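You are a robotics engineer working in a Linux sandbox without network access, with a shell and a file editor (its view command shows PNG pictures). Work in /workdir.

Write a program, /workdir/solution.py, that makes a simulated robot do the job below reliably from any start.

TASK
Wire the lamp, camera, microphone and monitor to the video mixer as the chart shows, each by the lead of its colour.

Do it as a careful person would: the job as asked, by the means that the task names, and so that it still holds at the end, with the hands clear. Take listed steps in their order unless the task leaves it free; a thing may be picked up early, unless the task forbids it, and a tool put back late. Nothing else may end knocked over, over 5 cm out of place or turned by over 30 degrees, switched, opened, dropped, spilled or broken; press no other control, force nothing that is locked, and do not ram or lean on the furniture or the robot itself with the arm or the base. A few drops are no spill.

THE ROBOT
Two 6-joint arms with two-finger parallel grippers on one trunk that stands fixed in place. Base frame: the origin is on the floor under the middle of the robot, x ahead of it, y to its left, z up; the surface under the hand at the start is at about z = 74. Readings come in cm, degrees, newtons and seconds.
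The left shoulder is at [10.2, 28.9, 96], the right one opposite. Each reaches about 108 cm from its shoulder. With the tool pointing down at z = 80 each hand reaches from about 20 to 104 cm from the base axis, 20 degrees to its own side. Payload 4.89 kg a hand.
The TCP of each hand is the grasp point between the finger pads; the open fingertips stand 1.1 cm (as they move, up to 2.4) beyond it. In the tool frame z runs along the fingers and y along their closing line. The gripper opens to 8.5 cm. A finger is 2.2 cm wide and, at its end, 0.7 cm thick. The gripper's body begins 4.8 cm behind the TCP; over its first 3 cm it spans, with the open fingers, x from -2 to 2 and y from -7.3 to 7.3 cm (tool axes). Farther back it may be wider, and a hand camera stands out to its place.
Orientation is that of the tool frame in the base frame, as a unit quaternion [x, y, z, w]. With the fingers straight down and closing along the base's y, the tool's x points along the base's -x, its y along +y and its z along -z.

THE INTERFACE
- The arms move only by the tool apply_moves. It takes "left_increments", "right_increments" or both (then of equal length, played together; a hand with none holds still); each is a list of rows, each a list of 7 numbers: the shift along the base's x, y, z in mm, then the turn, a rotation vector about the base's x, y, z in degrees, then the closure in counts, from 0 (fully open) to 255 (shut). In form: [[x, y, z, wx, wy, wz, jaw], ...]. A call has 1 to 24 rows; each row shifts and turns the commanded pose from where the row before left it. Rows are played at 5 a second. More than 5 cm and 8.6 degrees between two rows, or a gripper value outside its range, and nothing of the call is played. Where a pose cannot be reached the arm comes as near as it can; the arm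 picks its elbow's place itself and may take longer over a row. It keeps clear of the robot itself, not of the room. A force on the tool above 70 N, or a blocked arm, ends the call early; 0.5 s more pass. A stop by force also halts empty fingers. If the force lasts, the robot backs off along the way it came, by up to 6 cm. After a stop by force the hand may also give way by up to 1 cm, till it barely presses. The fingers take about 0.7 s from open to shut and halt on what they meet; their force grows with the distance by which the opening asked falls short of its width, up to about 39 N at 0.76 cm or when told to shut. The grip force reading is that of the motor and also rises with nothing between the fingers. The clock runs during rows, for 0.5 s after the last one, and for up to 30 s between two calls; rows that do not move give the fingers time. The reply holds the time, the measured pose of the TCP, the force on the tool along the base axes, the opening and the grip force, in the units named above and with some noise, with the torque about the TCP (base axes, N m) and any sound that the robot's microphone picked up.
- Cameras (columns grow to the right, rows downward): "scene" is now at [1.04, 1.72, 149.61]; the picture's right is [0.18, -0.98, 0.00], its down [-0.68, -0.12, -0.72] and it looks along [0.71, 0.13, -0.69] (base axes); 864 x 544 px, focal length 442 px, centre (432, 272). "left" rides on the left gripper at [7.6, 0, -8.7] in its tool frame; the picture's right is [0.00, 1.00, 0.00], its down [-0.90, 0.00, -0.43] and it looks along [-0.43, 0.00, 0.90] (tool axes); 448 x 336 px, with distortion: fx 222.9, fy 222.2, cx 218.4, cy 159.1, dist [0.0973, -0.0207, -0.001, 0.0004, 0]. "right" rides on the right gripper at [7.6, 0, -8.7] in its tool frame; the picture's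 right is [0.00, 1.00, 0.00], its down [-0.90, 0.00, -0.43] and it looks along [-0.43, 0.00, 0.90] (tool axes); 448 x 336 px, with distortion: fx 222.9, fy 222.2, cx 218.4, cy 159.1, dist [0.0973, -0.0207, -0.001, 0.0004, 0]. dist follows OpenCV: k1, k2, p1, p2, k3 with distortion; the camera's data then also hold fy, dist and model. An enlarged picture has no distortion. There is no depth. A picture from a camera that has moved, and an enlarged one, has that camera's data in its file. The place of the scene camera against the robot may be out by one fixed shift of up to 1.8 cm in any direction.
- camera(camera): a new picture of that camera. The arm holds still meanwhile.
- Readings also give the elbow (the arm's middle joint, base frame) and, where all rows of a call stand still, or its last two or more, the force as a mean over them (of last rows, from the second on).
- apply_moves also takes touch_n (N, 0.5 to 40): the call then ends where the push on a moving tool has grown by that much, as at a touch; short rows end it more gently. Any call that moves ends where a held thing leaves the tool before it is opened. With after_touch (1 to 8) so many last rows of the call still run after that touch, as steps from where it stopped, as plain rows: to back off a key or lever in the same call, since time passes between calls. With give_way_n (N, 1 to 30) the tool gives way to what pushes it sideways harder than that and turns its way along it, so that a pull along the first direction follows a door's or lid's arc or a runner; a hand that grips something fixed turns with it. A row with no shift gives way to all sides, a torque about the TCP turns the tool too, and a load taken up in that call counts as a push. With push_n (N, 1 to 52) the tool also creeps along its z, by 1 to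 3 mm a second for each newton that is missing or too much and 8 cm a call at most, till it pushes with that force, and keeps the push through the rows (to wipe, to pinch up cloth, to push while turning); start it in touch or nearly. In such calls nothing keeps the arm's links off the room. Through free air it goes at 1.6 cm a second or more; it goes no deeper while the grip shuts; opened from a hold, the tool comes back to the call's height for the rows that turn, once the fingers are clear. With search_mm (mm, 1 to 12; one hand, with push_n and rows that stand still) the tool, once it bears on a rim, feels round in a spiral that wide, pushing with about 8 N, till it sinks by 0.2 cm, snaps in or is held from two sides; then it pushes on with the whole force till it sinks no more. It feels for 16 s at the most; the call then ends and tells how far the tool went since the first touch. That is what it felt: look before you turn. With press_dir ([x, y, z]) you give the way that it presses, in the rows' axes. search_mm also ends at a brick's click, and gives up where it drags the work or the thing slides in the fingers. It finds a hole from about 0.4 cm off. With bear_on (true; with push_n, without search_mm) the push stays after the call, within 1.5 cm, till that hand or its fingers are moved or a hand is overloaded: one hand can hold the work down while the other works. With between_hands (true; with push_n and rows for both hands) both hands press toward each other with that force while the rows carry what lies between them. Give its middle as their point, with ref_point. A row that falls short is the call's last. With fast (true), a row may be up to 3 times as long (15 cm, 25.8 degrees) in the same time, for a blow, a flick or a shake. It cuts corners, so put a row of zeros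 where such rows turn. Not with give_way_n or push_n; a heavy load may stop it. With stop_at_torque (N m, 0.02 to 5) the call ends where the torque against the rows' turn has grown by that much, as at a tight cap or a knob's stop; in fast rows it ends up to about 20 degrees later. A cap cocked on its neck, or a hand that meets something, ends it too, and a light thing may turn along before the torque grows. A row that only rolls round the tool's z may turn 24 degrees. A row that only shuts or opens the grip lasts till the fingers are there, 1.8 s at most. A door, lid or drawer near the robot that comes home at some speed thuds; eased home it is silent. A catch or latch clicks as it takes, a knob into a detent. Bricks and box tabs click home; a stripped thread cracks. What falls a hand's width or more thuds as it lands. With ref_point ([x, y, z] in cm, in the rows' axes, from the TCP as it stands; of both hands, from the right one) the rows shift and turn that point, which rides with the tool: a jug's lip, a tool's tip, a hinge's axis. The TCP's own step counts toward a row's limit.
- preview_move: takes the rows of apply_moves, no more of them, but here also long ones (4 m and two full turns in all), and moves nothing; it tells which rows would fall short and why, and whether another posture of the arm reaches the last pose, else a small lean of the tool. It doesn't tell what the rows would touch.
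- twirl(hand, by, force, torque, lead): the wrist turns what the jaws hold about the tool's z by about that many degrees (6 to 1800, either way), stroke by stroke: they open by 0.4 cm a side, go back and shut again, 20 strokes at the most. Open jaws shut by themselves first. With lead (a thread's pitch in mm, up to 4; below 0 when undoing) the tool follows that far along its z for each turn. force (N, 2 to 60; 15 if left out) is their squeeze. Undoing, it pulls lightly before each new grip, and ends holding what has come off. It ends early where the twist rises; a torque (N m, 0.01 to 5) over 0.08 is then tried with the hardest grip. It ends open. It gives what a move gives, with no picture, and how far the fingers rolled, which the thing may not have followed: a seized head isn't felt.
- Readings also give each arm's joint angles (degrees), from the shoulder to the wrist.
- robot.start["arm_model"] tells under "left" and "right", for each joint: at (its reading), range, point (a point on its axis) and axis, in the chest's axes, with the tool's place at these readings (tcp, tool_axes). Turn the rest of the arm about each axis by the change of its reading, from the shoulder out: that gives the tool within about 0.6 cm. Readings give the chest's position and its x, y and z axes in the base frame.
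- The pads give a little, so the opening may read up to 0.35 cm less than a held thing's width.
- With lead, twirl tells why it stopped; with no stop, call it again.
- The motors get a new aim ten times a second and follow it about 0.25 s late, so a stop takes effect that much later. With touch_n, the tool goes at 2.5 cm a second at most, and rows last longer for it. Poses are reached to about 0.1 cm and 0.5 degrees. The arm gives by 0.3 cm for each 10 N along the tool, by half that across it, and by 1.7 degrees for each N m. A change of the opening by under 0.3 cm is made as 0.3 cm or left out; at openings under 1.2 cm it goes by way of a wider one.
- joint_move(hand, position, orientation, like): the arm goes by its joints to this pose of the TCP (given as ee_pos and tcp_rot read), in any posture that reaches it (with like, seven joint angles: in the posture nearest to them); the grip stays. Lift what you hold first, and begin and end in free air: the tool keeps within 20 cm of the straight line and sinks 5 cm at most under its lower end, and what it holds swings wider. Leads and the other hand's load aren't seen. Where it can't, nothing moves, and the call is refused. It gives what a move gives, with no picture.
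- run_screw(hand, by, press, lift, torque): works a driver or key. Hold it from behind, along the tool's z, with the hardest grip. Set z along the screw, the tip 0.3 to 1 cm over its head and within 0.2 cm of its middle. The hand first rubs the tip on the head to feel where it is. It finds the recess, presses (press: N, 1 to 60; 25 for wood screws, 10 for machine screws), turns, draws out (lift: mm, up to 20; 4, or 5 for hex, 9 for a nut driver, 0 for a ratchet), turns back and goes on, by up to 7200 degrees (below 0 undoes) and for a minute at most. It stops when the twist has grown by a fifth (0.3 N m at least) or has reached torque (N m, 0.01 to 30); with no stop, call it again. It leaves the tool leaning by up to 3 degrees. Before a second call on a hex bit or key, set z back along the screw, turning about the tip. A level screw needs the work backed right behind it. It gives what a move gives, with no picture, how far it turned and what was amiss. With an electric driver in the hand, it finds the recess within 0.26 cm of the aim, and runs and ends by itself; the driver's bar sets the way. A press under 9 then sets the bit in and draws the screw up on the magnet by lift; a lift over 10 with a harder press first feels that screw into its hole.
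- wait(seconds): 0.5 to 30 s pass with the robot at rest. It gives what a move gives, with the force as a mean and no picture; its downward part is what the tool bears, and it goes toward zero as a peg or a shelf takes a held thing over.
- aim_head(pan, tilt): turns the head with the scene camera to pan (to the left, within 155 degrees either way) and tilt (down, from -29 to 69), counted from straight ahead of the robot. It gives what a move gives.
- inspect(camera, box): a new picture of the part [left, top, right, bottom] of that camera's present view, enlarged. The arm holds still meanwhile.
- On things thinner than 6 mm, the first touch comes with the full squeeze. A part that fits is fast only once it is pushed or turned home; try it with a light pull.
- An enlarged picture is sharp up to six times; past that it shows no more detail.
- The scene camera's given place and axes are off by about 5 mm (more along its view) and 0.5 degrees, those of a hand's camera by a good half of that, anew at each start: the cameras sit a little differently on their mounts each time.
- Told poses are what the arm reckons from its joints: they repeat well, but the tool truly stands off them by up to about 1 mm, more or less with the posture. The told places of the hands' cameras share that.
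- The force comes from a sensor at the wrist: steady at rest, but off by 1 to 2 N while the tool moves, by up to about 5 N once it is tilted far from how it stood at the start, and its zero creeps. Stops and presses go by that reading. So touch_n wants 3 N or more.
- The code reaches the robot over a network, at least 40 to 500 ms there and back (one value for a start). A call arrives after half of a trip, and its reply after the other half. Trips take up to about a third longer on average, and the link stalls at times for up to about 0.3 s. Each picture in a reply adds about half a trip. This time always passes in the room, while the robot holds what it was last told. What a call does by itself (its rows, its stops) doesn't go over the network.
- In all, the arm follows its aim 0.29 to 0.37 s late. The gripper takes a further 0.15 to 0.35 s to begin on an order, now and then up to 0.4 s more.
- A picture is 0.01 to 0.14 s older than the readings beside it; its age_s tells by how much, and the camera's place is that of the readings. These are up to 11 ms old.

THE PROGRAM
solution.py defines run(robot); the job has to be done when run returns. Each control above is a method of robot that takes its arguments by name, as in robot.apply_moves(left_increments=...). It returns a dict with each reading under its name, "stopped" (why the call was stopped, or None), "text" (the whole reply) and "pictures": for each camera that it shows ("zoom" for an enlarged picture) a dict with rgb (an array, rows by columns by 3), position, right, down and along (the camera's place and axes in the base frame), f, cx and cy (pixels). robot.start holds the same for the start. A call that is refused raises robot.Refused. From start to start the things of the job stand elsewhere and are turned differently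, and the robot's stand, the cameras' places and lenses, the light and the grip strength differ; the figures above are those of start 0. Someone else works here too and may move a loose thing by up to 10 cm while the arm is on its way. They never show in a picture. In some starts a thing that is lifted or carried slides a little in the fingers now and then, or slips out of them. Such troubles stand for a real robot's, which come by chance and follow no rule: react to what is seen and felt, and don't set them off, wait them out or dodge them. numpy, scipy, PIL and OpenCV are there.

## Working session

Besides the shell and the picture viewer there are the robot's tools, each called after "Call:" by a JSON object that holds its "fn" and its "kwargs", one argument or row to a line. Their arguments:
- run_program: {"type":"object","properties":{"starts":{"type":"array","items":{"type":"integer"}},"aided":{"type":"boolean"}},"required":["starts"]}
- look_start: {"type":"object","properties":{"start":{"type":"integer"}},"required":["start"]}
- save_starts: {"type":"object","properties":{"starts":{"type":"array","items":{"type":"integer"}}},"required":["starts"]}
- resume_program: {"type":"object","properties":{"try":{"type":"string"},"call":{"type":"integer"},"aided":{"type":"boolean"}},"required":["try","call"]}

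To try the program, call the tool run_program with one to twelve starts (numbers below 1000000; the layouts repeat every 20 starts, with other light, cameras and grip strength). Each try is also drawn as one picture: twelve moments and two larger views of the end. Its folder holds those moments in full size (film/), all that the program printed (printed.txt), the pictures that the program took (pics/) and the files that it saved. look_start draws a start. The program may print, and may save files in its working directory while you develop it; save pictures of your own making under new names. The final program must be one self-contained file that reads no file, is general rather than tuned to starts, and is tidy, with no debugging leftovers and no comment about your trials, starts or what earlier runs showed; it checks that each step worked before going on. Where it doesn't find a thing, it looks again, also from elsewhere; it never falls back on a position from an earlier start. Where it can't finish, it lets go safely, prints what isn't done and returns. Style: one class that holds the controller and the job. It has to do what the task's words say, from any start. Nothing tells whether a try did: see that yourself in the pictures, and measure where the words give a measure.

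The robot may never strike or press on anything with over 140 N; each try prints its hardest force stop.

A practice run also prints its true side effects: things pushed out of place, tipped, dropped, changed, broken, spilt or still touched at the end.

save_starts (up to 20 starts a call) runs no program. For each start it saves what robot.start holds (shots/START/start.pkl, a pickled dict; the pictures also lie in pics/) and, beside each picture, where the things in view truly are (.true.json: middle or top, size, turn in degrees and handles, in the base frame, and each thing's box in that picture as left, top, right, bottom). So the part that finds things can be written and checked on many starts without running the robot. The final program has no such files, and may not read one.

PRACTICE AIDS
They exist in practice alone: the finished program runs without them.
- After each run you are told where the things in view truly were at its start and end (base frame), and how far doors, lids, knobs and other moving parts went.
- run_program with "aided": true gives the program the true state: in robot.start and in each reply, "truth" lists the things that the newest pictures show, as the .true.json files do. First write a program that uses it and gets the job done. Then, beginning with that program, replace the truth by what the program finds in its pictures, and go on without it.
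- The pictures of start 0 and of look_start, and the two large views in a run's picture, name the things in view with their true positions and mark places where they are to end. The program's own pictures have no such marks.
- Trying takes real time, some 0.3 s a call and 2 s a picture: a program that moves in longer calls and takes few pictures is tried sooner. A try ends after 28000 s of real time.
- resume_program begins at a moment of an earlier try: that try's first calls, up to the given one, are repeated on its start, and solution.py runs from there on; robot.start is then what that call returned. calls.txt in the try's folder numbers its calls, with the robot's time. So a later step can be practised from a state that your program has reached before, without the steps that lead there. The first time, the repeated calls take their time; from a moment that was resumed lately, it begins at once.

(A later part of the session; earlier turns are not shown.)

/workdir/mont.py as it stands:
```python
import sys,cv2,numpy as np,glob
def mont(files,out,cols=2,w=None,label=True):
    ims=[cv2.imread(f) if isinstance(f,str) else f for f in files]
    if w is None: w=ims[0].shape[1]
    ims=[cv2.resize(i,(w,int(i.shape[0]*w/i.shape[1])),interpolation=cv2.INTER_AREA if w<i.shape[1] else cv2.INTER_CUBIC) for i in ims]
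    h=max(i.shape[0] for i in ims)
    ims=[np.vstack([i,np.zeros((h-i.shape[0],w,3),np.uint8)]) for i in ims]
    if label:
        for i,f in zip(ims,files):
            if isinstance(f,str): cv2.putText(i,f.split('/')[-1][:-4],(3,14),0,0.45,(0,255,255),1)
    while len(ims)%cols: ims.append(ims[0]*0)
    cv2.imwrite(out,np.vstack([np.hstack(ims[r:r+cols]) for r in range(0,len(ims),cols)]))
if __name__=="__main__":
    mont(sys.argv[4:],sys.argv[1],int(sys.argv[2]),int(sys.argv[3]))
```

Call:
{"fn": "resume_program", "kwargs": {
  "try": "062_start475",
  "call": 99
}}

```text
start 475: the program ran to its end; ended at 382 s after 139 calls; force stops 0; side effects: none; picture: runs/066_start475/film.png
truly, at the start (base frame, cm): red lead middle [79.8, 37.7, 74.3]; red plug middle [73.1, 48.2, 74.6], turned -113.0 degrees; red plug middle [67.6, 35.3, 74.6], turned -113.0 degrees; blue lead middle [78.4, 5.6, 74.3]; blue plug middle [72.5, 16.5, 74.6], turned -117.0 degrees; blue plug middle [66.2, 4.0, 74.6], turned -117.0 degrees; yellow lead middle [85.0, -0.4, 74.3]; yellow plug middle [75.7, -8.8, 74.7], turned -81.0 degrees; yellow plug middle [73.7, 5.0, 74.6], turned -82.0 degrees; green lead middle [77.9, -10.9, 74.3]; green plug middle [73.2, -22.3, 74.6], turned -57.0 degrees; green plug middle [65.5, -10.6, 74.6], turned -57.0 degrees; field monitor middle [89.2, -21.0, 83.0], turned -98.0 degrees; video lamp middle [88.8, 41.9, 84.3], turned -89.0 degrees; video camera middle [89.1, 28.6, 82.1], turned -90.0 degrees; desk microphone middle [92.2, -6.2, 84.0], turned -92.0 degrees
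truly, at the end (base frame, cm): red lead middle [76.6, 37.4, 74.3]; red plug middle [73.1, 49.1, 74.6], turned -125.0 degrees; red plug middle [62.1, 34.8, 74.6], turned -98.0 degrees; blue lead middle [74.7, 3.2, 74.4]; blue plug middle [72.1, 16.5, 74.6], turned -141.0 degrees; blue plug middle [62.2, 3.7, 74.6], turned -128.0 degrees; yellow lead middle [75.1, 2.1, 74.5]; yellow plug middle [71.3, -11.2, 74.6], turned -31.0 degrees; yellow plug middle [61.3, 5.0, 75.9], turned -78.0 degrees; green lead middle [77.9, -10.9, 74.3]; green plug middle [73.2, -22.3, 74.6], turned -57.0 degrees; green plug middle [65.5, -10.6, 74.6], turned -57.0 degrees
Not plugged in: LAMP lead at the device, LAMP lead at the mixer, CAMERA lead at the device, CAMERA lead at the mixer, MIC lead at the device, MIC lead at the mixer, MONITOR lead at the device, MONITOR lead at the mixer
```

```bash
cd /workdir && d=$(ls -d runs/066*); cat $d/log.txt | grep -v -e weak -e "options" -e " lead " | cut -c1-200; python mont.py my/a.png 3 640 $d/sv_*.jpg
```

```text
104 t165 STEP free MIC [73.8 5.11 74.81 187.99 0] <right True -35 0.20 0 0> ((MIXER, 0, 20), (MIC, -20, 20))
106 t175 sight MIXER [86.23 10.13 78.79 1.99] [0.14 -0.02 -0.22 0.38] 0.80
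108 t177 sight MIC [86.38 -6 77.21 -2.14] [-0.09 -0.14 0 -0.4] 0.87
113 t190 pick MIC <right True -35 0.20 0 0> [-0.07 -0.04 0 0.19 0] propped [0.18 0.04 -0.21 0.26 -0.04] 0.00 0.44
122 t208 pressing MIXER [-13.2 4.9 40.2]
123 t209 tipped MIXER [-10.3 1.4 38.3]
138 t227 strains [0 0.3 0.5 0.3 0.7 0.1 0.1 0.7 0.5 0.9 1.3 2.1 2.9 4.5 4.8]
138 t227 pulled False [4.5 -1.5 0.3] [64 0.14 78.81 2.45 35 0]
144 t239 pressing MIC [-6.2 1.4 2]
145 t241 tipped MIC [-5 -0.3 0.8]
166 t265 strain 0.78
166 t265 pulled True [0.1 -1.3 1.2] [52.42 5.11 78.81 0 35 0]
176 t279 fingers 0
179 t287 sight MIXER [86.32 10.08 78.71 1.85] [0.09 -0.04 -0.08 -0.14] 0.81
179 t287 drop 0.22
183 t292 STEP free LAMP [67.36 35.2 74.59 157.24 0] <right True -35 0.20 35 0> ((LAMP, 0, 20))
185 t301 sight LAMP [83.21 41.82 76.99 1.17] [0.25 0.01 0 0.33] 0.89
191 t313 pick LAMP <right True -35 0.20 35 0> [0.28 0.18 0 -0.17 0] propped [0 0.04 -0.04 0.17 -0.28] 0.18 0.44
200 t329 pressing LAMP [-5.9 -1 2.6]
201 t331 tipped LAMP [-4.4 -1.3 -1]
225 t358 strain 1.76
225 t358 pulled True [-0.2 -0.7 0.4] [50.24 34.41 77.19 35 35 0]
235 t371 fingers 0
```

View /workdir/my/a.png

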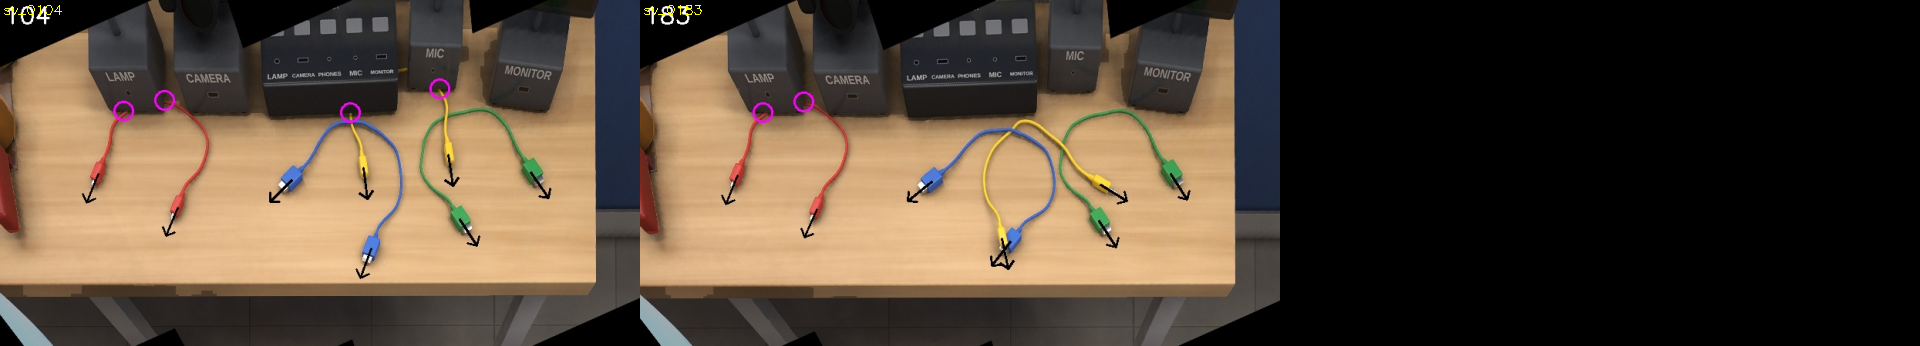

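```bash
cd /workdir && wc -l src/*.py && cat build.py && cat src/g_act.py
```

```text
    67 src/a_geometry.py
   183 src/b_plates.py
   125 src/c_solids.py
    50 src/d_kit.py
   138 src/e_arm.py
    34 src/e_cable.py
   552 src/f_job.py
   698 src/g_act.py
  1847 total
"""build.py [final] | [stop=N] [state=path]"""
import sys,glob,zlib
src='\n'.join(open(f).read() for f in sorted(glob.glob('/workdir/src/*.py'))).replace('\n\n\n    # ---','\n\n    # ---')
a=dict(x.split('=') for x in sys.argv[1:] if '=' in x)
if 'final' in sys.argv: out=''.join(l for l in src.splitlines(True) if not l.rstrip().endswith('#DEV'))
else:
    st=zlib.compress(open(a['state'],'rb').read()) if 'state' in a else None
    out=src+f"\nSTOP={a.get('stop',0)}\nCALL={int(a['state'][-8:-4]) if st else 0}\nSTATE={st!r}\n"+open('/workdir/dev.py').read()+(open(a['extra']).read() if 'extra' in a else '')
open('/workdir/solution.py','w').write(out); compile(out,'s','exec')

    # ------------------------------------------------------------ taking up and putting down plugs

    def grip_gap(self, grip, plug):
        if self.stranded(plug):
            return -np.inf
        pose = grip_pose(grip, plug, self.table)
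        return self.clearance(grip.hand, [pose, shifted(pose, 5 * UP)], 2 + grip_play(grip), enough=0)

    def hemmed_in(self, word, grip, plug):
        """Whether a finger would come down on another loose plug."""
        half = (self.things[word].plug.width + grip_play(grip)) / 2 + 0.35
        tips = lattice((-0.75, 0, 0.75), (-half, half), [0], [0.35])
        tips[:, :3] = plug[:3] + tips[:, :3] @ about_z(plug[3] + grip.skew).T
        return any(box_gap(tips, other, self.things[name].plug.boxes) < 0.1
                   for name, lead in self.leads.items() for other in lead.plugs if length(other[:3] - plug[:3]) > 0.5)

    def measure_plug(self, word, plug, grip):
        """From beside and above a plug, which its cable may prop up: its pose, how well that fits, and any clutter."""
        hand, kind, colour = grip.hand, self.things[word].plug, self.colours[word]
        above = shifted(grip_pose(grip, plug, self.table), 5 * UP)
        opening = max(5, kind.width + grip_play(grip))
        beside = max((shifted(above, about_z(plug[3]) @ offset) for offset in product((0, 4, -4), (6, -6), [1])),
                     key=lambda pose: min(2.0, self.clearance(hand, [pose], opening)))
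        while self.clearance(hand, [above], opening) < 0.3 and above[2] < beside[2] + 4:
            above = shifted(above, UP)
        views = []
        for pose in (beside, above):
            self.travel(hand, pose, opening, (0, 14) if views else (14, 20, 26))
            views.append(self.look(hand, plug[:3], 10))
        flat, _ = fit_plug(views[1:], [colour], kind, plug, (0.3, 0.3, 0, 8, 0), (10, 4, 1.5))
        propped, score = fit_plug(views, [colour], kind, flat, (0.2, 0.2, 0.3, 5, 8), (10, 4, 1.5))
        seen = flat if abs(propped[4]) < 2.5 and propped[2] - flat[2] < 0.25 else propped
        flank = lattice(np.arange(-1.2, 1.3, 0.2), kind.width / 2 + np.arange(0.2, 0.9, 0.15), [0])
        flanks = project(views[1], seen[:3] + np.array([flank, -flank]) @ plug_axes(seen).T)
        clutter = np.mean(sample(colour_map(views[1].rgb, *COLOURS), flanks) > 0.5, axis=1).max()
        self.note('pick', word, grip, flat - plug, 'propped', propped - flat, clutter, score)  #DEV
        return seen, score, clutter

    def take(self, word, plug, grip, strict=False):
        """Shuts the fingers on a plug, and returns how it lay."""
        hand, colour, width = grip.hand, self.colours[word], self.things[word].plug.width
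        self.attempts.append((word, plug[:2]))
        seen, score, clutter = self.measure_plug(word, plug, grip)
        if strict and score < 0.3 - 0.02 * self.setbacks[word]:
            raise RuntimeError(f"the {colour} plug does not show clearly")
        if clutter > 0.07:
            if strict and self.setbacks[word] < 5:
                raise RuntimeError(f"a cable lies against the {colour} plug")
            grip = grip._replace(floor=OVER_CABLES)
        if score < 0.2:
            seen = plug
        if self.grip_gap(grip, seen) < 0:
            raise RuntimeError(f"no room for the fingers at the {colour} plug")
        pose = grip_pose(grip, seen, self.table)
        self.travel(hand, shifted(pose, 2.5 * UP), width + grip_play(grip), (0, 14, 20))
        self.held[hand] = hold = Record(word=word, taken_at=pose, place=(seen[:3] - pose[:3]) @ tool_axes(pose),
                                        axes=tool_axes(pose).T @ plug_axes(seen))
        free = self.force(hand)
        if not self.move(hand, pose, pace=0.5, rest=1, touch_n=12):
            if strict or self.aim[hand][2] > pose[2] + 0.3:
                raise RuntimeError(f"something is under the fingers at the {colour} plug")
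            self.move(hand, shifted(self.aim[hand], 0.15 * UP))
        for opening in (width + 0.3, width - 0.2, 0):
            if (self.force(hand) - free)[2] > 9:
                raise RuntimeError(f"the fingers ride up on the {colour} plug")
            hold.width = self.set_jaw(hand, opening)
        if hold.width < 0.3:
            raise RuntimeError(f"the fingers missed the {colour} plug")
        return seen.copy()

    def pick(self, word, plug, grip):
        """Grips a plug squarely and notes how it sits in the hand."""
        hand, kind, colour = grip.hand, self.things[word].plug, self.colours[word]
        seen = self.take(word, plug, grip, strict=True)
        hold = self.held[hand]
        if abs(hold.width - kind.width) > (0.08 if kind is FLAT else 0.2) * (1 + self.setbacks[word]):
            raise RuntimeError(f"the fingers closed to {hold.width} cm on the {colour} plug")
        view = self.look(hand, seen[:3], 7)
        position, axes = view.tool
        seen[:3] -= axes[:, 1] * ((seen[:3] - position) @ axes[:, 1])
        seen[3] = bearing(axes[:, 1]) + (90 if grip.toward_tip else -90)
        lying, _ = fit_plug([view], [colour], kind, seen, [[*0.1 * heading(seen[3]), 0, 0]], (5, 2))
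        hold.place, hold.axes = (lying[:3] - position) @ axes, axes.T @ plug_axes(lying)
        hold.seen = self.fit_held(hold, view, np.zeros(5))[0]
        self.note('held', hold.width, lying - seen, hold.place, self.force(hand))  #DEV

    def fit_held(self, hold, view, start):
        """How a held plug appears to lie, in the frame that it had when it was gripped."""
        view = reframed(reframed(view, *view.tool), hold.place, hold.axes)
        across = unit(np.cross(view.position, (0, 1, 0)))
        return fit_plug([view], [self.colours[hold.word]], self.things[hold.word].plug, start,
                        [[*0.2 * across, 0, 0]], (12, 5, 2))

    def held_plug(self, hand):
        """The middle and the direction of the held plug in the tool frame, allowing for any slide."""
        hold, pose = self.held[hand], self.aim[hand]
        if abs(self.reading[hand + "_grip_width"] - hold.width) > 0.15:
            raise RuntimeError("the plug has slipped out of the fingers")
        view = self.look(hand, pose[:3] + tool_axes(pose) @ hold.place, 7)
        seen, score = self.fit_held(hold, view, hold.seen)
        slide = seen - hold.seen
        self.note('slide', slide, score)  #DEV
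        if length(slide) > 0.5 or score < 0.1:
            raise RuntimeError("the plug has slid in the fingers")
        return hold.place + hold.axes @ slide[:3], hold.axes[:, 0]

    def carry(self, hand, goal, height):
        """Lifts the held plug and takes it to goal."""
        start = shifted(self.aim[hand], UP * max(0, self.table + height - self.aim[hand][2]))
        if arm_balls(hand, start, 2) is None:
            start = shifted(self.aim[hand], 3 * UP)
        way = self.route(hand, start, goal, 2, (height, 12, 16))
        if way is None:
            raise RuntimeError(f"no clear way for the {hand} hand with the plug")
        self.move(hand, start, *way, pace=2.0, rest=1)

    def put_down(self, hand, pose):
        """Lowers the held plug to the table at pose and lets it go."""
        pose = shifted(pose, UP * max(0, self.held[hand].taken_at[2] - pose[2]))
        self.move(hand, shifted(pose, UP), pace=1.5)
        self.move(hand, shifted(pose, 0.05 * UP), pace=0.3, touch_n=6)
        self.leave_lying(hand)

    def let_go(self, hand, retreat):
        self.set_jaw(hand, np.clip(self.reading[hand + "_grip_width"] + 1.2, 2.4, FULL_OPENING))
        self.held[hand] = None
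        self.move(hand, shifted(self.aim[hand], retreat), pace=1.0)

    def leave_lying(self, hand):
        """Lets go and rises, opening wider on the way so that no plug stays wedged between the fingers."""
        self.let_go(hand, 1.5 * UP)
        above = shifted(self.aim[hand], 3.5 * UP)
        if self.clearance(hand, [self.aim[hand], above], 5) > 0.3:
            self.set_jaw(hand, 5)
        self.move(hand, above, pace=1.0)
        self.shake_off(hand)

    def shake_off(self, hand):
        """Looks whether a cable clings to an open finger, and shakes it off."""
        pose, axes = self.aim[hand], tool_axes(self.aim[hand])
        half = self.reading[hand + "_grip_width"] / 2
        pads = lattice(np.linspace(-0.6, 1, 5), (-half, half), np.linspace(-1, 1.8, 15) - half ** 2 / 14)
        for _ in range(3):
            view = self.look(hand, pose[:3], 8)
            tint = sample(colour_map(view.rgb, *COLOURS), project(reframed(view, *view.tool), pads))
            self.note('fingers', np.sum(tint > 0.5))  #DEV
            if np.sum(tint > 0.5) < 3:
                return
            self.move(hand, *[shifted(pose, -7 * axes[:, 2]), pose] * 3, pace=8, rest=1, fast=True)

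    # ------------------------------------------------------------ plugging in

    def mouth_pose(self, word, in_mixer, grip, middle, direction):
        """The hand's pose that has a plug, given in the tool frame, with its tip at the socket's mouth."""
        yaw = self.poses["MIXER" if in_mixer else word][3]
        lean = wrap(-90 * in_mixer - np.degrees(np.arctan2(-direction[2], -direction[0])))
        pose = np.array([*self.socket(word, in_mixer)[0], yaw, lean, 0])
        if grip.roll:
            pose = rolled(pose, grip.roll)
        return shifted(pose, -tool_axes(pose) @ (middle + direction * (BODY_LENGTH / 2 + self.things[word].plug.tip)))

    def plugging_grips(self, word, in_mixer, plug):
        """For each hand, the best grip with which a plug can be both taken up and put into its socket."""
        place, inward = self.socket(word, in_mixer)
        leans = (34, 40, 28) if in_mixer else (20, 12, 30, 4, 38)
        rolls = (0,) if in_mixer or self.things[word].plug is FLAT else (0, 15, -15, 28, -28)
        for hand in self.hands_for((place + plug[:3]) / 2):
            if self.hemmed_in(word, Grip(hand, in_mixer, 0), plug):
                return
            fitting = [lean for lean in leans if self.grip_gap(Grip(hand, in_mixer, lean), plug) > 0.7]
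            for need, roll, lean in product((0.3, 0, -0.7), rolls, fitting):
                grip = Grip(hand, in_mixer, lean, roll=roll)
                pose = grip_pose(grip, plug, self.table)
                axes = tool_axes(pose)
                mouth = self.mouth_pose(word, in_mixer, grip, (plug[:3] - pose[:3]) @ axes, heading(plug[3]) @ axes)
                if self.clearance(hand, [shifted(mouth, -2 * inward), shifted(mouth, inward)], 2) > need:
                    yield grip
                    break

    def find_socket(self, hand, word, in_mixer):
        """From the hand that holds the plug before it: by how much a socket is seen off its expected place."""
        name = "MIXER" if in_mixer else word
        pose = np.append(self.socket(word, in_mixer)[0], self.poses[name][3])
        view = self.look(hand, pose[:3], 7)
        for mark in (socket_mark(self.things[word].plug), port_label(word, 0) if in_mixer else self.marks[word][0]):
            likeness, place = match_marks(view, self.things[name], (mark,), pose, 0.04, 1.0)
            ray, shift = unit(place - view.position), place - pose[:3]
            self.note('socket', word, in_mixer, shift, likeness)  #DEV
            if likeness > 0.45:
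                return shift - ray * (shift @ ray)
        return None

    def push_in(self, hand, mouth, place, inward, kind):
        """Pushes the plug from mouth till it snaps home: elsewhere if it meets the rim, tilted if it jams."""
        across = tool_axes(mouth)[:, 1]
        for a, b in ((0, 0), (0, -2), (0, 2), (1.6, 0), (-1.6, 0), (0, 4), (0, -4), (0, 6), (0, -6)):
            for tilt in np.copysign(1, b) * np.array((0, 5, -5, 10)):
                start = shifted(pivoted(mouth, place, mouth + (0, 0, 0, 0, tilt, 0)),
                                0.1 * (a * across + b * np.cross(inward, across)))
                if tilt and self.clearance(hand, [start], 2) < -0.5:
                    continue
                self.move(hand, shifted(start, -0.4 * inward), pace=0.8, rest=2)
                self.note('try', a, b, tilt)  #DEV
                if self.push(hand, start, place, inward, kind):
                    return True
                sunk = (self.measured(hand)[0] - start[:3]) @ inward
                self.move(hand, shifted(self.aim[hand], -(sunk + 0.6) * inward), pace=0.8, rest=1)
                if sunk > kind.tip + 0.2:
                    return False
                if sunk < 0.45:
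                    break
        return False

    def push(self, hand, start, place, inward, kind):
        """One push, giving way sideways but bearing down so that the thing stays put; True at the snap."""
        free, depths, aside, twist, self.sounds = self.force(hand), [-0.4], np.zeros(3), 0, []
        trace = []  #DEV
        for depth in np.arange(0.5, kind.tip + 2.0, 0.22):
            pose = shifted(twisted(start, place, inward, twist), depth * inward + aside)
            self.move(hand, pose, pace=0.3, pressing=True)
            felt = self.force(hand) - free
            push, sunk = -felt @ inward, (self.measured(hand)[0] - start[:3]) @ inward
            depths.append(sunk)
            trace.append(f'{sunk:.2f}:{push:.0f}')  #DEV
            if any("snap" in sound for sound in self.sounds):
                self.note('snap', *trace, felt, aside)  #DEV
                if inward[2] and np.diff(depths)[-2:].max() < 0.22:
                    return False
                self.move(hand, shifted(pose, -inward * max(0, push - 2) / STIFFNESS), pressing=True)
                return True
            on_rim = sunk < 0.2 or (sunk < 0.45 and sunk - depths[-2] < 0.07)
            sliding = sunk > kind.tip + (0.35 if push > 13 else 1.0)
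            if on_rim and push > 8:
                if kind is not FLAT or sunk < 0.2 or twist or not (twist := self.wiggle(hand, place, inward)):
                    break
            elif push > 26 or sliding:
                break
            elif not on_rim:
                sideways = felt - np.clip(push, 3, 9) * UP
                aside += np.clip((sideways - inward * (sideways @ inward)) / (60, 60, 36), -0.13, 0.13)
< truncated lines 261-463 >
...'strain', max(strains))  #DEV
        return True

    def lower(self, hand, height, topple=False):
        """Puts what the hand holds down where it is, aslant if it is to topple."""
        rest = shifted(self.aim[hand], UP * (height - self.aim[hand][2]))
        aslant = [shifted(rolled(rest, angle), 0.8 * UP) for angle in self.dice.permutation((50, -50)) if topple]
        self.put_down(hand, next((pose for pose in aslant if self.clearance(hand, [rest, pose], 3) > 0.3), rest))

    def shift(self, word, plug, grip, goal):
        """Drags a plug elsewhere, as far as it follows lightly; a flat one on its edge is laid on its face."""
        hand = grip.hand
        self.shifts[word] += 1
        self.take(word, plug, grip)
        self.move(hand, shifted(self.aim[hand], self.DRAG_LIFT * UP), pace=1.0)
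        self.move(hand, shifted(goal, self.DRAG_LIFT * UP), pace=1.5, touch_n=4.5)
        self.lower(hand, goal[2], topple=self.held[hand].width < self.things[word].plug.width - 0.3)

    def edge_distance(self, place):
        """How far a place is from the table's edge, or from other things than those to be wired."""
        return self.cell_value(self.room, place) + max(0, 10 + self.depth_behind_fronts(place))

    def stranded(self, plug):
        """Whether a plug lies at the table's edge or hangs over it."""
        return self.edge_distance(plug) < 1.5

    def cable_holds(self, word):
        """Places, with the cable's bearing there, where a lead's cable runs straight and by itself."""
        lead = self.leads[word]
        own, every = (self.places(*np.nonzero(seen > 0.5)) for seen in (lead.map, np.maximum(lead.map, lead.others)))
        for place in own[self.cell_value(self.room, own) > 2.5][::25]:
            near = every[length(every - place) < 2.4]
            if len(near) > 60:
                spreads, ways = np.linalg.eigh(np.cov(near.T))
                if spreads[0] < 0.33 ** 2 and spreads[1] > 1.2 ** 2:
                    yield np.array([*near.mean(axis=0), self.table + 0.3, (bearing(ways[:, 1]) + 90) % 180 - 90, 0])

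    def outermost_end(self, word):
        """A lead's loose plug that is nearest to the table's edge; for one that does not show, such a bit of cable."""
        lead, sockets = self.leads[word], self.filled_sockets(word)
        ends = [plug[:3] for plug in lead.plugs]
        if len(ends) + len(sockets) < 2:
            bits = np.insert(self.places(*np.nonzero(lead.map > 0.5))[::10], 2, self.table, axis=1)
            ends += [bit for bit in bits if all(length(bit - socket) > 8 for socket in sockets)]
        return min(ends, key=self.edge_distance, default=None)

    def overhang(self, word):
        """How much of a lead's length does not show on the table."""
        shown = np.uint8((self.leads[word].map > 0.4) & (self.room > 0))
        rims, _ = cv2.findContours(shown, cv2.RETR_LIST, cv2.CHAIN_APPROX_TC89_KCOS)
        return max(0, LEAD_LENGTH + BODY_LENGTH - sum(cv2.arcLength(rim, True) for rim in rims) * self.GRID_CELL / 2)

    def plan_tugs(self, word, only_stranded=False):
        """The best way, if any, to fetch a stranded, hidden or hemmed in plug by its cable, with its cost."""
        end, options = self.outermost_end(word), []
        if self.tugs[word] >= 7 or end is None or (only_stranded and not self.stranded(end)):
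            return []
        hanging = 0 if self.edge_distance(end) else self.overhang(word)
        for hold, distance, turn in product(self.cable_holds(word), (6, 9, 12, 15, 18), range(-75, 76, 25)):
            slack = length(hold[:3] - end) + hanging
            spot = shifted(hold, distance * heading(bearing(hold[:3] - end) + turn))
            inland = (spot[:3] - end) @ unit(hold[:3] - end)
            trailing = spot[:3] - (slack + 2) * unit(spot[:3] - end)
            gain = inland - slack if hanging else self.cell_value(self.room, trailing)
            lift = np.sqrt(np.clip(((slack + 8) ** 2 - inland ** 2) * bool(hanging), self.DRAG_LIFT ** 2, 17 ** 2))
            if self.cell_value(self.room, spot) > 3 and self.within_span(word, spot, min(slack, 18)):
                cost = (0.2 * slack + 0.05 * distance + 0.01 * abs(turn) + 0.1 * self.littered(word, hold, spot)
                        + 2 * self.attempts_at(word, hold) - min(gain, 6))
                options.append((cost + 0.3 * self.whim(word), hold, spot, lift))
        for cost, hold, spot, lift in sorted(options, key=lambda option: option[0]):
            for hand, lean in product(self.hands_for(hold), (0, 20, -20)):
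                grip = Grip(hand, False, lean, 0.1)
                start, goal = (grip_pose(grip, place, self.table) for place in (hold, spot))
                if self.grip_gap(grip, hold) > 0.5 and self.can_drag(hand, start, goal, lift):
                    return [(cost + 30, partial(self.tug, word, hand, start, goal, lift))]
        return []

    def tug(self, word, hand, start, goal, lift):
        """Draws a plug in by its cable, rising by lift so that a hanging one comes right up onto the table."""
        self.tugs[word] += 1
        self.attempts.append((word, start[:2]))
        self.travel(hand, shifted(start, 4 * UP), 2.8)
        self.held[hand] = Record(word=word, taken_at=start, place=np.zeros(3), axes=np.eye(3))
        self.move(hand, start, pace=0.5, rest=1, touch_n=12)
        if self.set_jaw(hand, 0) < 0.1:
            raise RuntimeError(f"the fingers missed the {self.colours[word]} cable")
        self.note('cable', self.reading[hand + "_grip_width"])  #DEV
        self.move(hand, shifted(self.aim[hand], self.DRAG_LIFT * UP), pace=1.0)
        self.pull(hand, shifted(goal, lift * UP))
        self.lower(hand, goal[2])
        self.shifts[word] = 0

    # ------------------------------------------------------------ freeing a pinned lead

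    def tipping_poses(self, name, turn, lean):
        """The hand's way to rock a thing back: clear of it, about to touch, pressing, and at the stroke's end."""
        axes = about_z(self.poses[name][3])
        place, press, stroke = self.things[name].tipping @ axes.T
        pose = np.array([*(self.poses[name][:3] + place), self.poses[name][3] + turn, lean, 0])
        pose = shifted(pose, -fingertip(pose, press))
        return [shifted(pose, shift) for shift in (-3 * unit(press), -0.6 * unit(press), press, press + stroke)]

    def plan_freeings(self, word, skews):
        """The ways for one hand to pull a lead out while the other rocks what stands on it, with their costs."""
        lead = self.leads[word]
        for end, plug in zip(lead.ends, lead.plugs):
            names = sorted(lead.pinned_by, key=lambda name: abs(self.poses[name][1] - plug[1])
                           - self.things[name].boxes[0, 1, 1])
            for grip in self.dragging_grips(word, end, (-20, -35, -48, 0, 30), skews):
                pose = grip_pose(grip, plug, self.table)
                goal = grip_pose(grip, np.array([plug[0] - 18, *plug[1:3], 180, 0]), self.table)
                if abs(goal[3] - pose[3]) > 150 or self.clearance(grip.hand, [pose, goal], 2) < 0.5:
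                    continue
                balls = arm_balls(grip.hand, pose, 2)[0]
                merits, stances = zip(*(self.tipping_stance(OTHER[grip.hand], name, balls) for name in names))
                if all(stances):
                    cost = (2 * end.crowded + (not grip.toward_tip) + 0.02 * abs(grip.lean + 20) - min(merits)
                            - 0.05 * self.depth_behind_fronts(plug) + 0.4 * self.littered(word, pose, goal))
                    yield cost + self.whim(word), partial(self.free, word, plug, grip, stances)

    def tipping_stance(self, hand, name, others):
        """The best way to hold the hand that rocks a thing, clear of the other arm's balls, and its merit."""
        best = -np.inf, None
        leans = (20, 8, 32) if name == "MIXER" else (20, 5, 35, 50, 65)
        for turn, lean in product((0, -20, 20, -40, 40, -60, 60), leans):
            poses = self.tipping_poses(name, turn, lean)
            if arm_balls(hand, poses[-1], 0) is not None and self.clearance(hand, poses[:2], 0) > 0.2:
                gap = ball_gap(arm_balls(hand, poses[0], 0)[0], others) - 2.5
                merit = min(gap, 3.0) - 0.02 * abs(turn) - 0.02 * abs(lean - 20)
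                if gap > 0 and merit > best[0]:
                    best = merit, (name, turn, lean)
        return best

    def freeing_spots(self, plug, names):
        """Where a plug is drawn to while each thing is rocked; aside, if one would come down on the cable again."""
        fronts = np.array([self.poses[name][0] + self.things[name].boxes[0, 0, 0] for name in names])
        asides = np.clip(2 * (fronts[-1] - fronts), 0, 7) * np.sign(self.poses[names[-1]][1] - plug[1])
        return [np.array([*(plug[:3] + (4 * len(names) - 20 - 8 * count, aside, 0)), 180, 0])
                for count, aside in enumerate(asides)]

    def free(self, word, plug, grip, stances):
        """Draws a lead out from under the things on it, rocking each back in turn."""
        hand, helper, names = grip.hand, OTHER[grip.hand], [name for name, *_ in stances]
        self.freeings[word] += 1
        for name in names:
            self.sight(helper, name)
        self.park(helper)
        self.take(word, plug, grip)
        spots = self.freeing_spots(plug, names)
        litter = sum(self.littered(word, shifted(plug, (-2, 0, 0)), shifted(spot, (-4, 0, 0))) for spot in spots)
        lift = self.DRAG_LIFT if litter else 0.4
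        self.move(hand, shifted(self.aim[hand], lift * UP), pace=1.0)
        for stance, spot in zip(stances, spots):
            clear, near, pressing, tipped = self.tipping_poses(*stance)
            self.travel(helper, clear, 0, (14, 20, 26, 34))
            self.move(helper, near, pace=1.0)
            goal = shifted(grip_pose(grip, spot, self.table), lift * UP)
            if self.clearance(hand, [self.aim[hand], goal], 2) < 0:
                goal[1] += plug[1] - spot[1]
            try:
                self.move(helper, pressing, pace=0.3, pressing=True)
                self.note('pressing', stance[0], self.force(helper))  #DEV
                self.move(helper, tipped, pace=0.3, pressing=True)
                self.note('tipped', stance[0], self.force(helper))  #DEV
                came = self.pull(hand, goal)
                self.note('pulled', came, self.force(hand), self.aim[hand])  #DEV
                self.move(hand, shifted(self.aim[hand], (0.5 if came else 0.9, 0, 0)))
            finally:
                self.move(helper, pressing, near, pace=0.3)
                self.move(helper, clear)
        back = next((b for b in range(1, 12) if self.edge_distance(self.aim[hand][:3] + (b, 0, 0)) > 6), 12)
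        self.put_down(hand, shifted(self.aim[hand], (back, 0, -lift)))
        if "MIXER" in names:
            self.park(hand)
            self.check_table(helper)

    # ------------------------------------------------------------ the whole job

    def next_step(self):
        """Loosened, stranded and pinned plugs come first; then the devices, the mixer's far leads and its near ones."""
        for (word, in_mixer), seat in self.home.items():
            if seat.gap > 0.2 and seat.presses < 2:
                return partial(self.press_home, word, in_mixer)
        words = sorted((word for word in self.colours if self.setbacks[word] < self.PATIENCE),
                       key=lambda word: abs(self.ports[word]))
        pinned = [word for word in words if self.leads[word].pinned_by and self.freeings[word] < 4]
        loose = [word for word in words if word not in pinned]
        stages = [[(partial(self.plan_tugs, only_stranded=True), word) for word in words]]
        stages += [[(partial(self.plan_freeings, skews=skews), word) for word in pinned]
                   for skews in ((0,), (35, -35), (65, -65, 90))]
        for in_mixer, group in ((False, loose), (False, pinned), (True, words[2:]), (True, words[:2])):
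            if due := [word for word in group if (word, in_mixer) not in self.home]:
                plans = [partial(plan, in_mixer=in_mixer) for plan in (self.plan_connections, self.plan_shifts)]
                stages.append([*product((*plans, self.plan_tugs), due),
                               *((self.plan_shifts, word) for word in loose if due != [word])])
        for stage in stages:
            options = [(cost + 0.05 * abs(self.ports[word]), action)
                       for plan, word in stage for cost, action in plan(word)]
            self.note('options', *[f'{a.func.__name__[0]}{a.args[0][:3]}:{c:.1f}' for c, a in options])  #DEV
            if options:
                return min(options, key=lambda option: option[0])[1]
        return None

    def recover(self):
        """Lays whatever a hand holds back on the table."""
        for hand, hold in self.held.items():
            if hold is None:
                continue
            with suppress(RuntimeError):
                if self.reading[hand + "_grip_width"] > 0.3 and length(self.aim[hand][:3] - hold.taken_at[:3]) > 2.6:
                    self.carry(hand, shifted(hold.taken_at, 3 * UP), self.aim[hand][2] - self.table)
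                    self.put_down(hand, hold.taken_at)
            for _ in range(3):
                with suppress(RuntimeError):
                    if self.held[hand]:
                        self.move(hand, shifted(self.aim[hand], 0.3 * UP))
                        self.leave_lying(hand)

    def work(self):
        for _ in range(self.MOST_STEPS):
            word = None
            try:
                if not self.oriented:
                    self.get_bearings()
                if self.checkpoint(): return  #DEV
                self.survey()
                action = self.next_step()
                if action is None:
                    return
                self.note('STEP', action.func.__name__, *action.args)  #DEV
                word = action.args[0]
                action()
            except RuntimeError as trouble:
                print(f"Setback with the {word} lead: {trouble}" if word else f"Setback: {trouble}")
                self.note('TROUBLE', trouble)  #DEV
                self.setbacks[word] += 1
                self.recover()
                if self.setbacks[None] > 3:
                    return

    def run(self):
        try:
            self.work()
        except self.robot.Refused as refusal:
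            print(f"Stopped: {refusal}")
            self.recover()
        with suppress(RuntimeError):
            self.park()
        missing = [f"{device.word} lead at the {'mixer' if in_mixer else 'device'}"
                   for device in DEVICES for in_mixer in (False, True) if (device.word, in_mixer) not in self.home]
        print("Not plugged in: " + ", ".join(missing) if missing else "All four leads are plugged in.")


def run(robot):
    Wiring(robot).run()
```

```bash
cd /workdir && sed -n 235,445p src/g_act.py
```

```text
                if kind is not FLAT or sunk < 0.2 or twist or not (twist := self.wiggle(hand, place, inward)):
                    break
            elif push > 26 or sliding:
                break
            elif not on_rim:
                sideways = felt - np.clip(push, 3, 9) * UP
                aside += np.clip((sideways - inward * (sideways @ inward)) / (60, 60, 36), -0.13, 0.13)
        self.note('miss', *trace, felt, aside)  #DEV
        return False

    def wiggle(self, hand, place, inward):
        """Twists a flat plug that sticks in its socket's mouth; the angle at which it sinks in, or 0."""
        pose, stuck = self.aim[hand], self.measured(hand)[0]
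        for angle in (1.5, 3, 4.5, -1.5, -3, -4.5, -6, 6, 0):
            self.move(hand, twisted(pose, place, inward, angle), pace=0.3, pressing=True)
            if (self.measured(hand)[0] - stuck) @ inward > 0.05:
                self.note('wiggle', angle, (self.measured(hand)[0] - stuck) @ inward)  #DEV
                return angle
        self.note('wiggle none')  #DEV
        return 0

    def unloaded_force(self, hand, lean):
        """What the wrist's sensor reads with the empty hand leaning toward the mixer."""
        mixer = self.poses["MIXER"]
        self.travel(hand, np.array([*(mixer[:3] + (-10, 0, 13)), mixer[3], lean, 0]))
        self.move(hand, rest=3)
        return self.force(hand)

    def connect(self, word, in_mixer, plug, grip):
        """Takes a loose plug to its socket in the device or the mixer."""
        hand, self.shifts[word] = grip.hand, 0
        self.sight(hand, "MIXER" if in_mixer else word)
        unloaded = self.unloaded_force(hand, 90 - grip.lean) if in_mixer else None
        self.pick(word, plug, grip)
        hold, (place, inward) = self.held[hand], self.socket(word, in_mixer)
        mouth = self.mouth_pose(word, in_mixer, grip, hold.place, hold.axes[:, 0])
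        before = shifted(mouth, -2.2 * inward)
        self.carry(hand, before, 10.5 if in_mixer else 7.5)
        mouth = self.mouth_pose(word, in_mixer, grip, *self.held_plug(hand))
        for aside in (0, 1.5, -1.5):
            self.move(hand, shifted(before, aside * tool_axes(before)[:, 1] - 0.5 * abs(aside) * inward), pace=1.0)
            if (offset := self.find_socket(hand, word, in_mixer)) is not None:
                break
        else:
            raise RuntimeError("the socket is not where it was seen")
        self.move(hand, before, pace=1.0, rest=3)
        if in_mixer: self.note('tension', length(self.force(hand) - unloaded))  #DEV
        if in_mixer and length(self.force(hand) - unloaded) > 2.8 + self.setbacks[word]:
            raise RuntimeError("the cable has caught on something")
        if not self.push_in(hand, shifted(mouth, offset), place + offset, inward, self.things[word].plug):
            self.move(hand, before, pace=1.0)
            raise RuntimeError("the plug did not go in")
        self.home[word, in_mixer] = Record(grip=grip, hold=hold, gap=0.0, presses=0)
        self.let_go(hand, -5 * tool_axes(mouth)[:, 2])

    def press_home(self, word, in_mixer):
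        """Grips a plug that stands proud of its socket and pushes it in again."""
        seat, kind = self.home[word, in_mixer], self.things[word].plug
        hand = seat.grip.hand
        seat.presses += 1
        self.sight(hand, "MIXER" if in_mixer else word)
        inward = self.socket(word, in_mixer)[1]
        mouth = self.mouth_pose(word, in_mixer, seat.grip, seat.hold.place, seat.hold.axes[:, 0])
        pose, away = shifted(mouth, (kind.tip - seat.gap) * inward), -tool_axes(mouth)[:, 2]
        self.travel(hand, shifted(pose, 5 * away), kind.width + 1.2)
        try:
            if self.move(hand, pose, pace=0.5, rest=1, touch_n=4) and self.set_jaw(hand, 0) > kind.width - 0.3:
                free = self.force(hand)
                for depth in np.arange(0.3, seat.gap + (1.3 if in_mixer else 0.7), 0.2):
                    self.move(hand, shifted(pose, depth * inward), pace=0.3, pressing=True)
                    self.note('press', depth, self.force(hand) - free, (self.measured(hand)[0] - pose[:3]) @ inward)  #DEV
                    if (free - self.force(hand)) @ inward > (18 if in_mixer else 15):
                        break
                self.move(hand, shifted(self.aim[hand], -0.35 * inward), pressing=True)
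        finally:
            self.let_go(hand, 5 * away)

    def overlap(self, word, cable):
        """How much a lead that lies so is in the way of the other leads and their plugs."""
        spaces = [length(cable - plug[:2]).min()
                  for other, lead in self.leads.items() if other != word for plug in lead.plugs]
        crossing = self.cell_value(self.leads[word].clear, cable) < 1.5
        return 0.25 * crossing.sum() + 2 * ramp(np.array(spaces), 4.5, 1.5).sum() + 2.5 * self.hooks(word, cable)

    def lane(self, word):
        """Points under the plug in a device's socket, and under its cable till that reaches the table."""
        place, inward = self.socket(word, False)
        return (place - np.outer(range(8), inward))[:, :2]

    def hooks(self, word, cable):
        """How surely a lead that lies so runs under another device's plug, by a way too long for it."""
        own, port, risk = self.lane(word)[4], self.socket(word, True)[0][:2], 0
        for other in self.leads.keys() - {word}:
            lane = self.lane(other)
            way = length(lane[2] - own) + np.hypot(length(port - lane[2]), 10)
            risk += (ramp(length(cable[:, None] - lane).min(), 2, 0.8) * np.interp(way, (27, 35), (0.2, 1))
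                     * (1 if (other, False) in self.home else 0.6))
        return risk

    def disorder(self, word, cable, loose_ends):
        """How much trouble is in store if a lead lies so, with its loose plugs at the given points of the cable."""
        cost = self.overlap(word, cable)
        for place in cable[loose_ends]:
            space = min(self.cell_value(self.leads[word].clear, place), length(cable[8:-8] - place).min())
            cost += (2 * ramp(space, 4.5, 1.5) + 4 * ramp(self.edge_distance(place), 8, 2)
                     + ramp(self.depth_behind_fronts(place), -13, -7))
        return cost

    def connection_cost(self, word, in_mixer, end, cable):
        """The cost of taking a loose end to its socket, with the lead lying as cable. Slack makes loops."""
        place, inward = self.socket(word, in_mixer)
        tail, spread = place - 6 * inward, length(cable[-1] - place[:2])
        cost = snag(end, tail) + 0.03 * length(cable[0] - place[:2])
        if in_mixer:
            return cost + 7 * self.hooks(word, cable)
        return (cost + self.disorder(word, drawn(cable[4:], tail), [-1]) + np.interp(spread, (5, 15, 25), (5, 0.5, 0))
                + 3 * ramp(spread, 24, 14) * ramp(self.edge_distance(cable[-1]), 13, 6)
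                + 2.5 * ramp(self.cell_value(self.leads[word].clear, self.lane(word)).min(), 1.5, 0.5))

    def plan_connections(self, word, in_mixer):
        """The ways to plug in one end of a lead as it lies, with their costs."""
        for end in self.leads[word].ends:
            cost = (self.connection_cost(word, in_mixer, end, end.cable) + 5 * end.crowded
                    + end.attempts * (3 + 2 * end.attempts))
            for rank, grip in enumerate(self.plugging_grips(word, in_mixer, end.plug)):
                loops = grip_pose(grip, end.plug, self.table)[3] * (end.cable[-1, 1] - end.plug[1]) > 0
                yield (cost + 0.5 * rank + 2 * self.glare[grip.hand] + 0.6 * loops + self.whim(word),
                       partial(self.connect, word, in_mixer, end.plug, grip))

    def whim(self, word):
        """A random cost that grows with a lead's setbacks, so that a failed choice is not made for ever."""
        return self.dice.uniform(0, self.setbacks[word])

    # ------------------------------------------------------------ laying a plug ready

    def dragging_grips(self, word, end, leans, skews):
        """The grips with which a plug can be pulled over the table."""
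        crowded = end.crowded or end.attempts
        for skew, toward_tip, lean, hand in product(skews, (True, False), leans, self.hands_for(end.plug)):
            grip = Grip(hand, toward_tip, lean, OVER_CABLES if crowded or abs(skew) > 45 else 0.2, skew)
            if not self.hemmed_in(word, grip, end.plug) and self.grip_gap(grip, end.plug) > (0.15 if skew else 0.5):
                yield grip

    def within_span(self, word, place, spare=0.0):
        """Whether a place is near enough to where a lead is plugged in."""
        return all(length(place[:3] - socket) < self.LEAD_SPAN - spare for socket in self.filled_sockets(word))

    def littered(self, word, start, goal):
        """For what length other leads lie in the way of something dragged from start to goal."""
        line = np.linspace(start[:3], goal[:3], 20)
        return np.mean(self.cell_value(self.leads[word].clear, line) < 2) * length(goal[:3] - start[:3])

    def resting_spots(self, word, end):
        """Where a loose end could be dragged to: the plug's pose, how the lead would lie, and the drag's cost."""
        for distance, direction in product((5, 8, 11, 14, 18, 23), range(80, 281, 20)):
            spot = np.array([*(end.plug[:3] + distance * heading(direction)), direction, 0])
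            if self.cell_value(self.room, spot) > 4 and self.within_span(word, spot):
                cost = (0.03 * distance + abs(direction - 180) / 150 + abs(wrap(direction - end.plug[3])) / 150
                        + 0.1 * self.littered(word, end.plug, spot) + snag(end, spot) + 0.3 * self.whim(word))
                yield spot, drawn(end.cable, spot), cost

    def plan_shifts(self, word, in_mixer=None):
        """The best way, if any, to drag a plug so that its lead can be plugged in, or just lies tidier."""
        ends, options = self.leads[word].ends, []
        loose = [0, -1][:len(ends)]
        for end, other in zip(ends, ends[::-1]) if self.shifts[word] < 6 else ():
            grips = list(self.dragging_grips(word, end, (0, -20, 20, -35, 35), (0, 35, -35, 65, -65, 90)))
            if not grips:
                continue
            if end.attempts > 1:
                self.dice.shuffle(grips)
            if end.attempts < 4:
                grips.sort(key=lambda grip: abs(grip.skew))
            effort = (1 + 1.5 * self.shifts[word] + 1.5 * end.crowded + end.attempts ** 2 / 2
                      + abs(grips[0].skew) / 25 + self.whim(word))
            present = self.disorder(word, end.cable, loose)
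            other_ready = in_mixer is False and other is not end and any(self.plugging_grips(word, False, other.plug))
            for spot, cable, cost in self.resting_spots(word, end):
                cost, disorder = cost + effort, self.disorder(word, cable, loose)
                if in_mixer is not None:
                    cost += 0.4 * disorder
                    options.append((cost + self.connection_cost(word, in_mixer, end, cable), end, grips, spot, True))
                elif self.overlap(word, cable) < self.overlap(word, end.cable) - 0.7:
                    options.append((cost + 4.5 + 1.5 * (disorder - present), end, grips, spot, False))
                if other_ready and length(cable[-1] - other.plug[:2]) < 2:
                    cost += 5 * other.crowded + self.connection_cost(word, False, other, cable[::-1])
                    options.append((cost, end, grips, spot, False))
        for cost, end, grips, spot, for_socket in sorted(options, key=lambda option: option[0]):
            if not for_socket or any(self.plugging_grips(word, in_mixer, shifted(spot, (1.5, 0, 0)))):
                for grip in grips[:8]:
                    start, goal = (grip_pose(grip, plug, self.table) for plug in (end.plug, spot))
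                    if self.can_drag(grip.hand, start, goal):
                        return [(cost, partial(self.shift, word, end.plug, grip, goal))]
        return []

    def can_drag(self, hand, start, goal, lift=DRAG_LIFT):
        way = [shifted(start, self.DRAG_LIFT * UP), shifted(goal, lift * UP), goal]
        return abs(start[3] - goal[3]) < 200 and self.clearance(hand, way, 2, 0.1) > 0.1

    def pull(self, hand, goal):
        """Takes a held lead toward goal bit by bit; False if it gets taut or begins to drag something along."""
        self.move(hand, rest=3)
        free, strains = self.force(hand), [0.0]
        for pose in stepped([self.aim[hand], goal], 0.7, 7):
            self.move(hand, pose, pace=0.4)
            strains.append(length(self.force(hand) - free))
            if strains[-1] > 7 or min(strains[-2:]) > 3.8:
                self.note('strains', np.array(strains).round(1))  #DEV
                return False
        self.note('strain', max(strains))  #DEV
        return True
```

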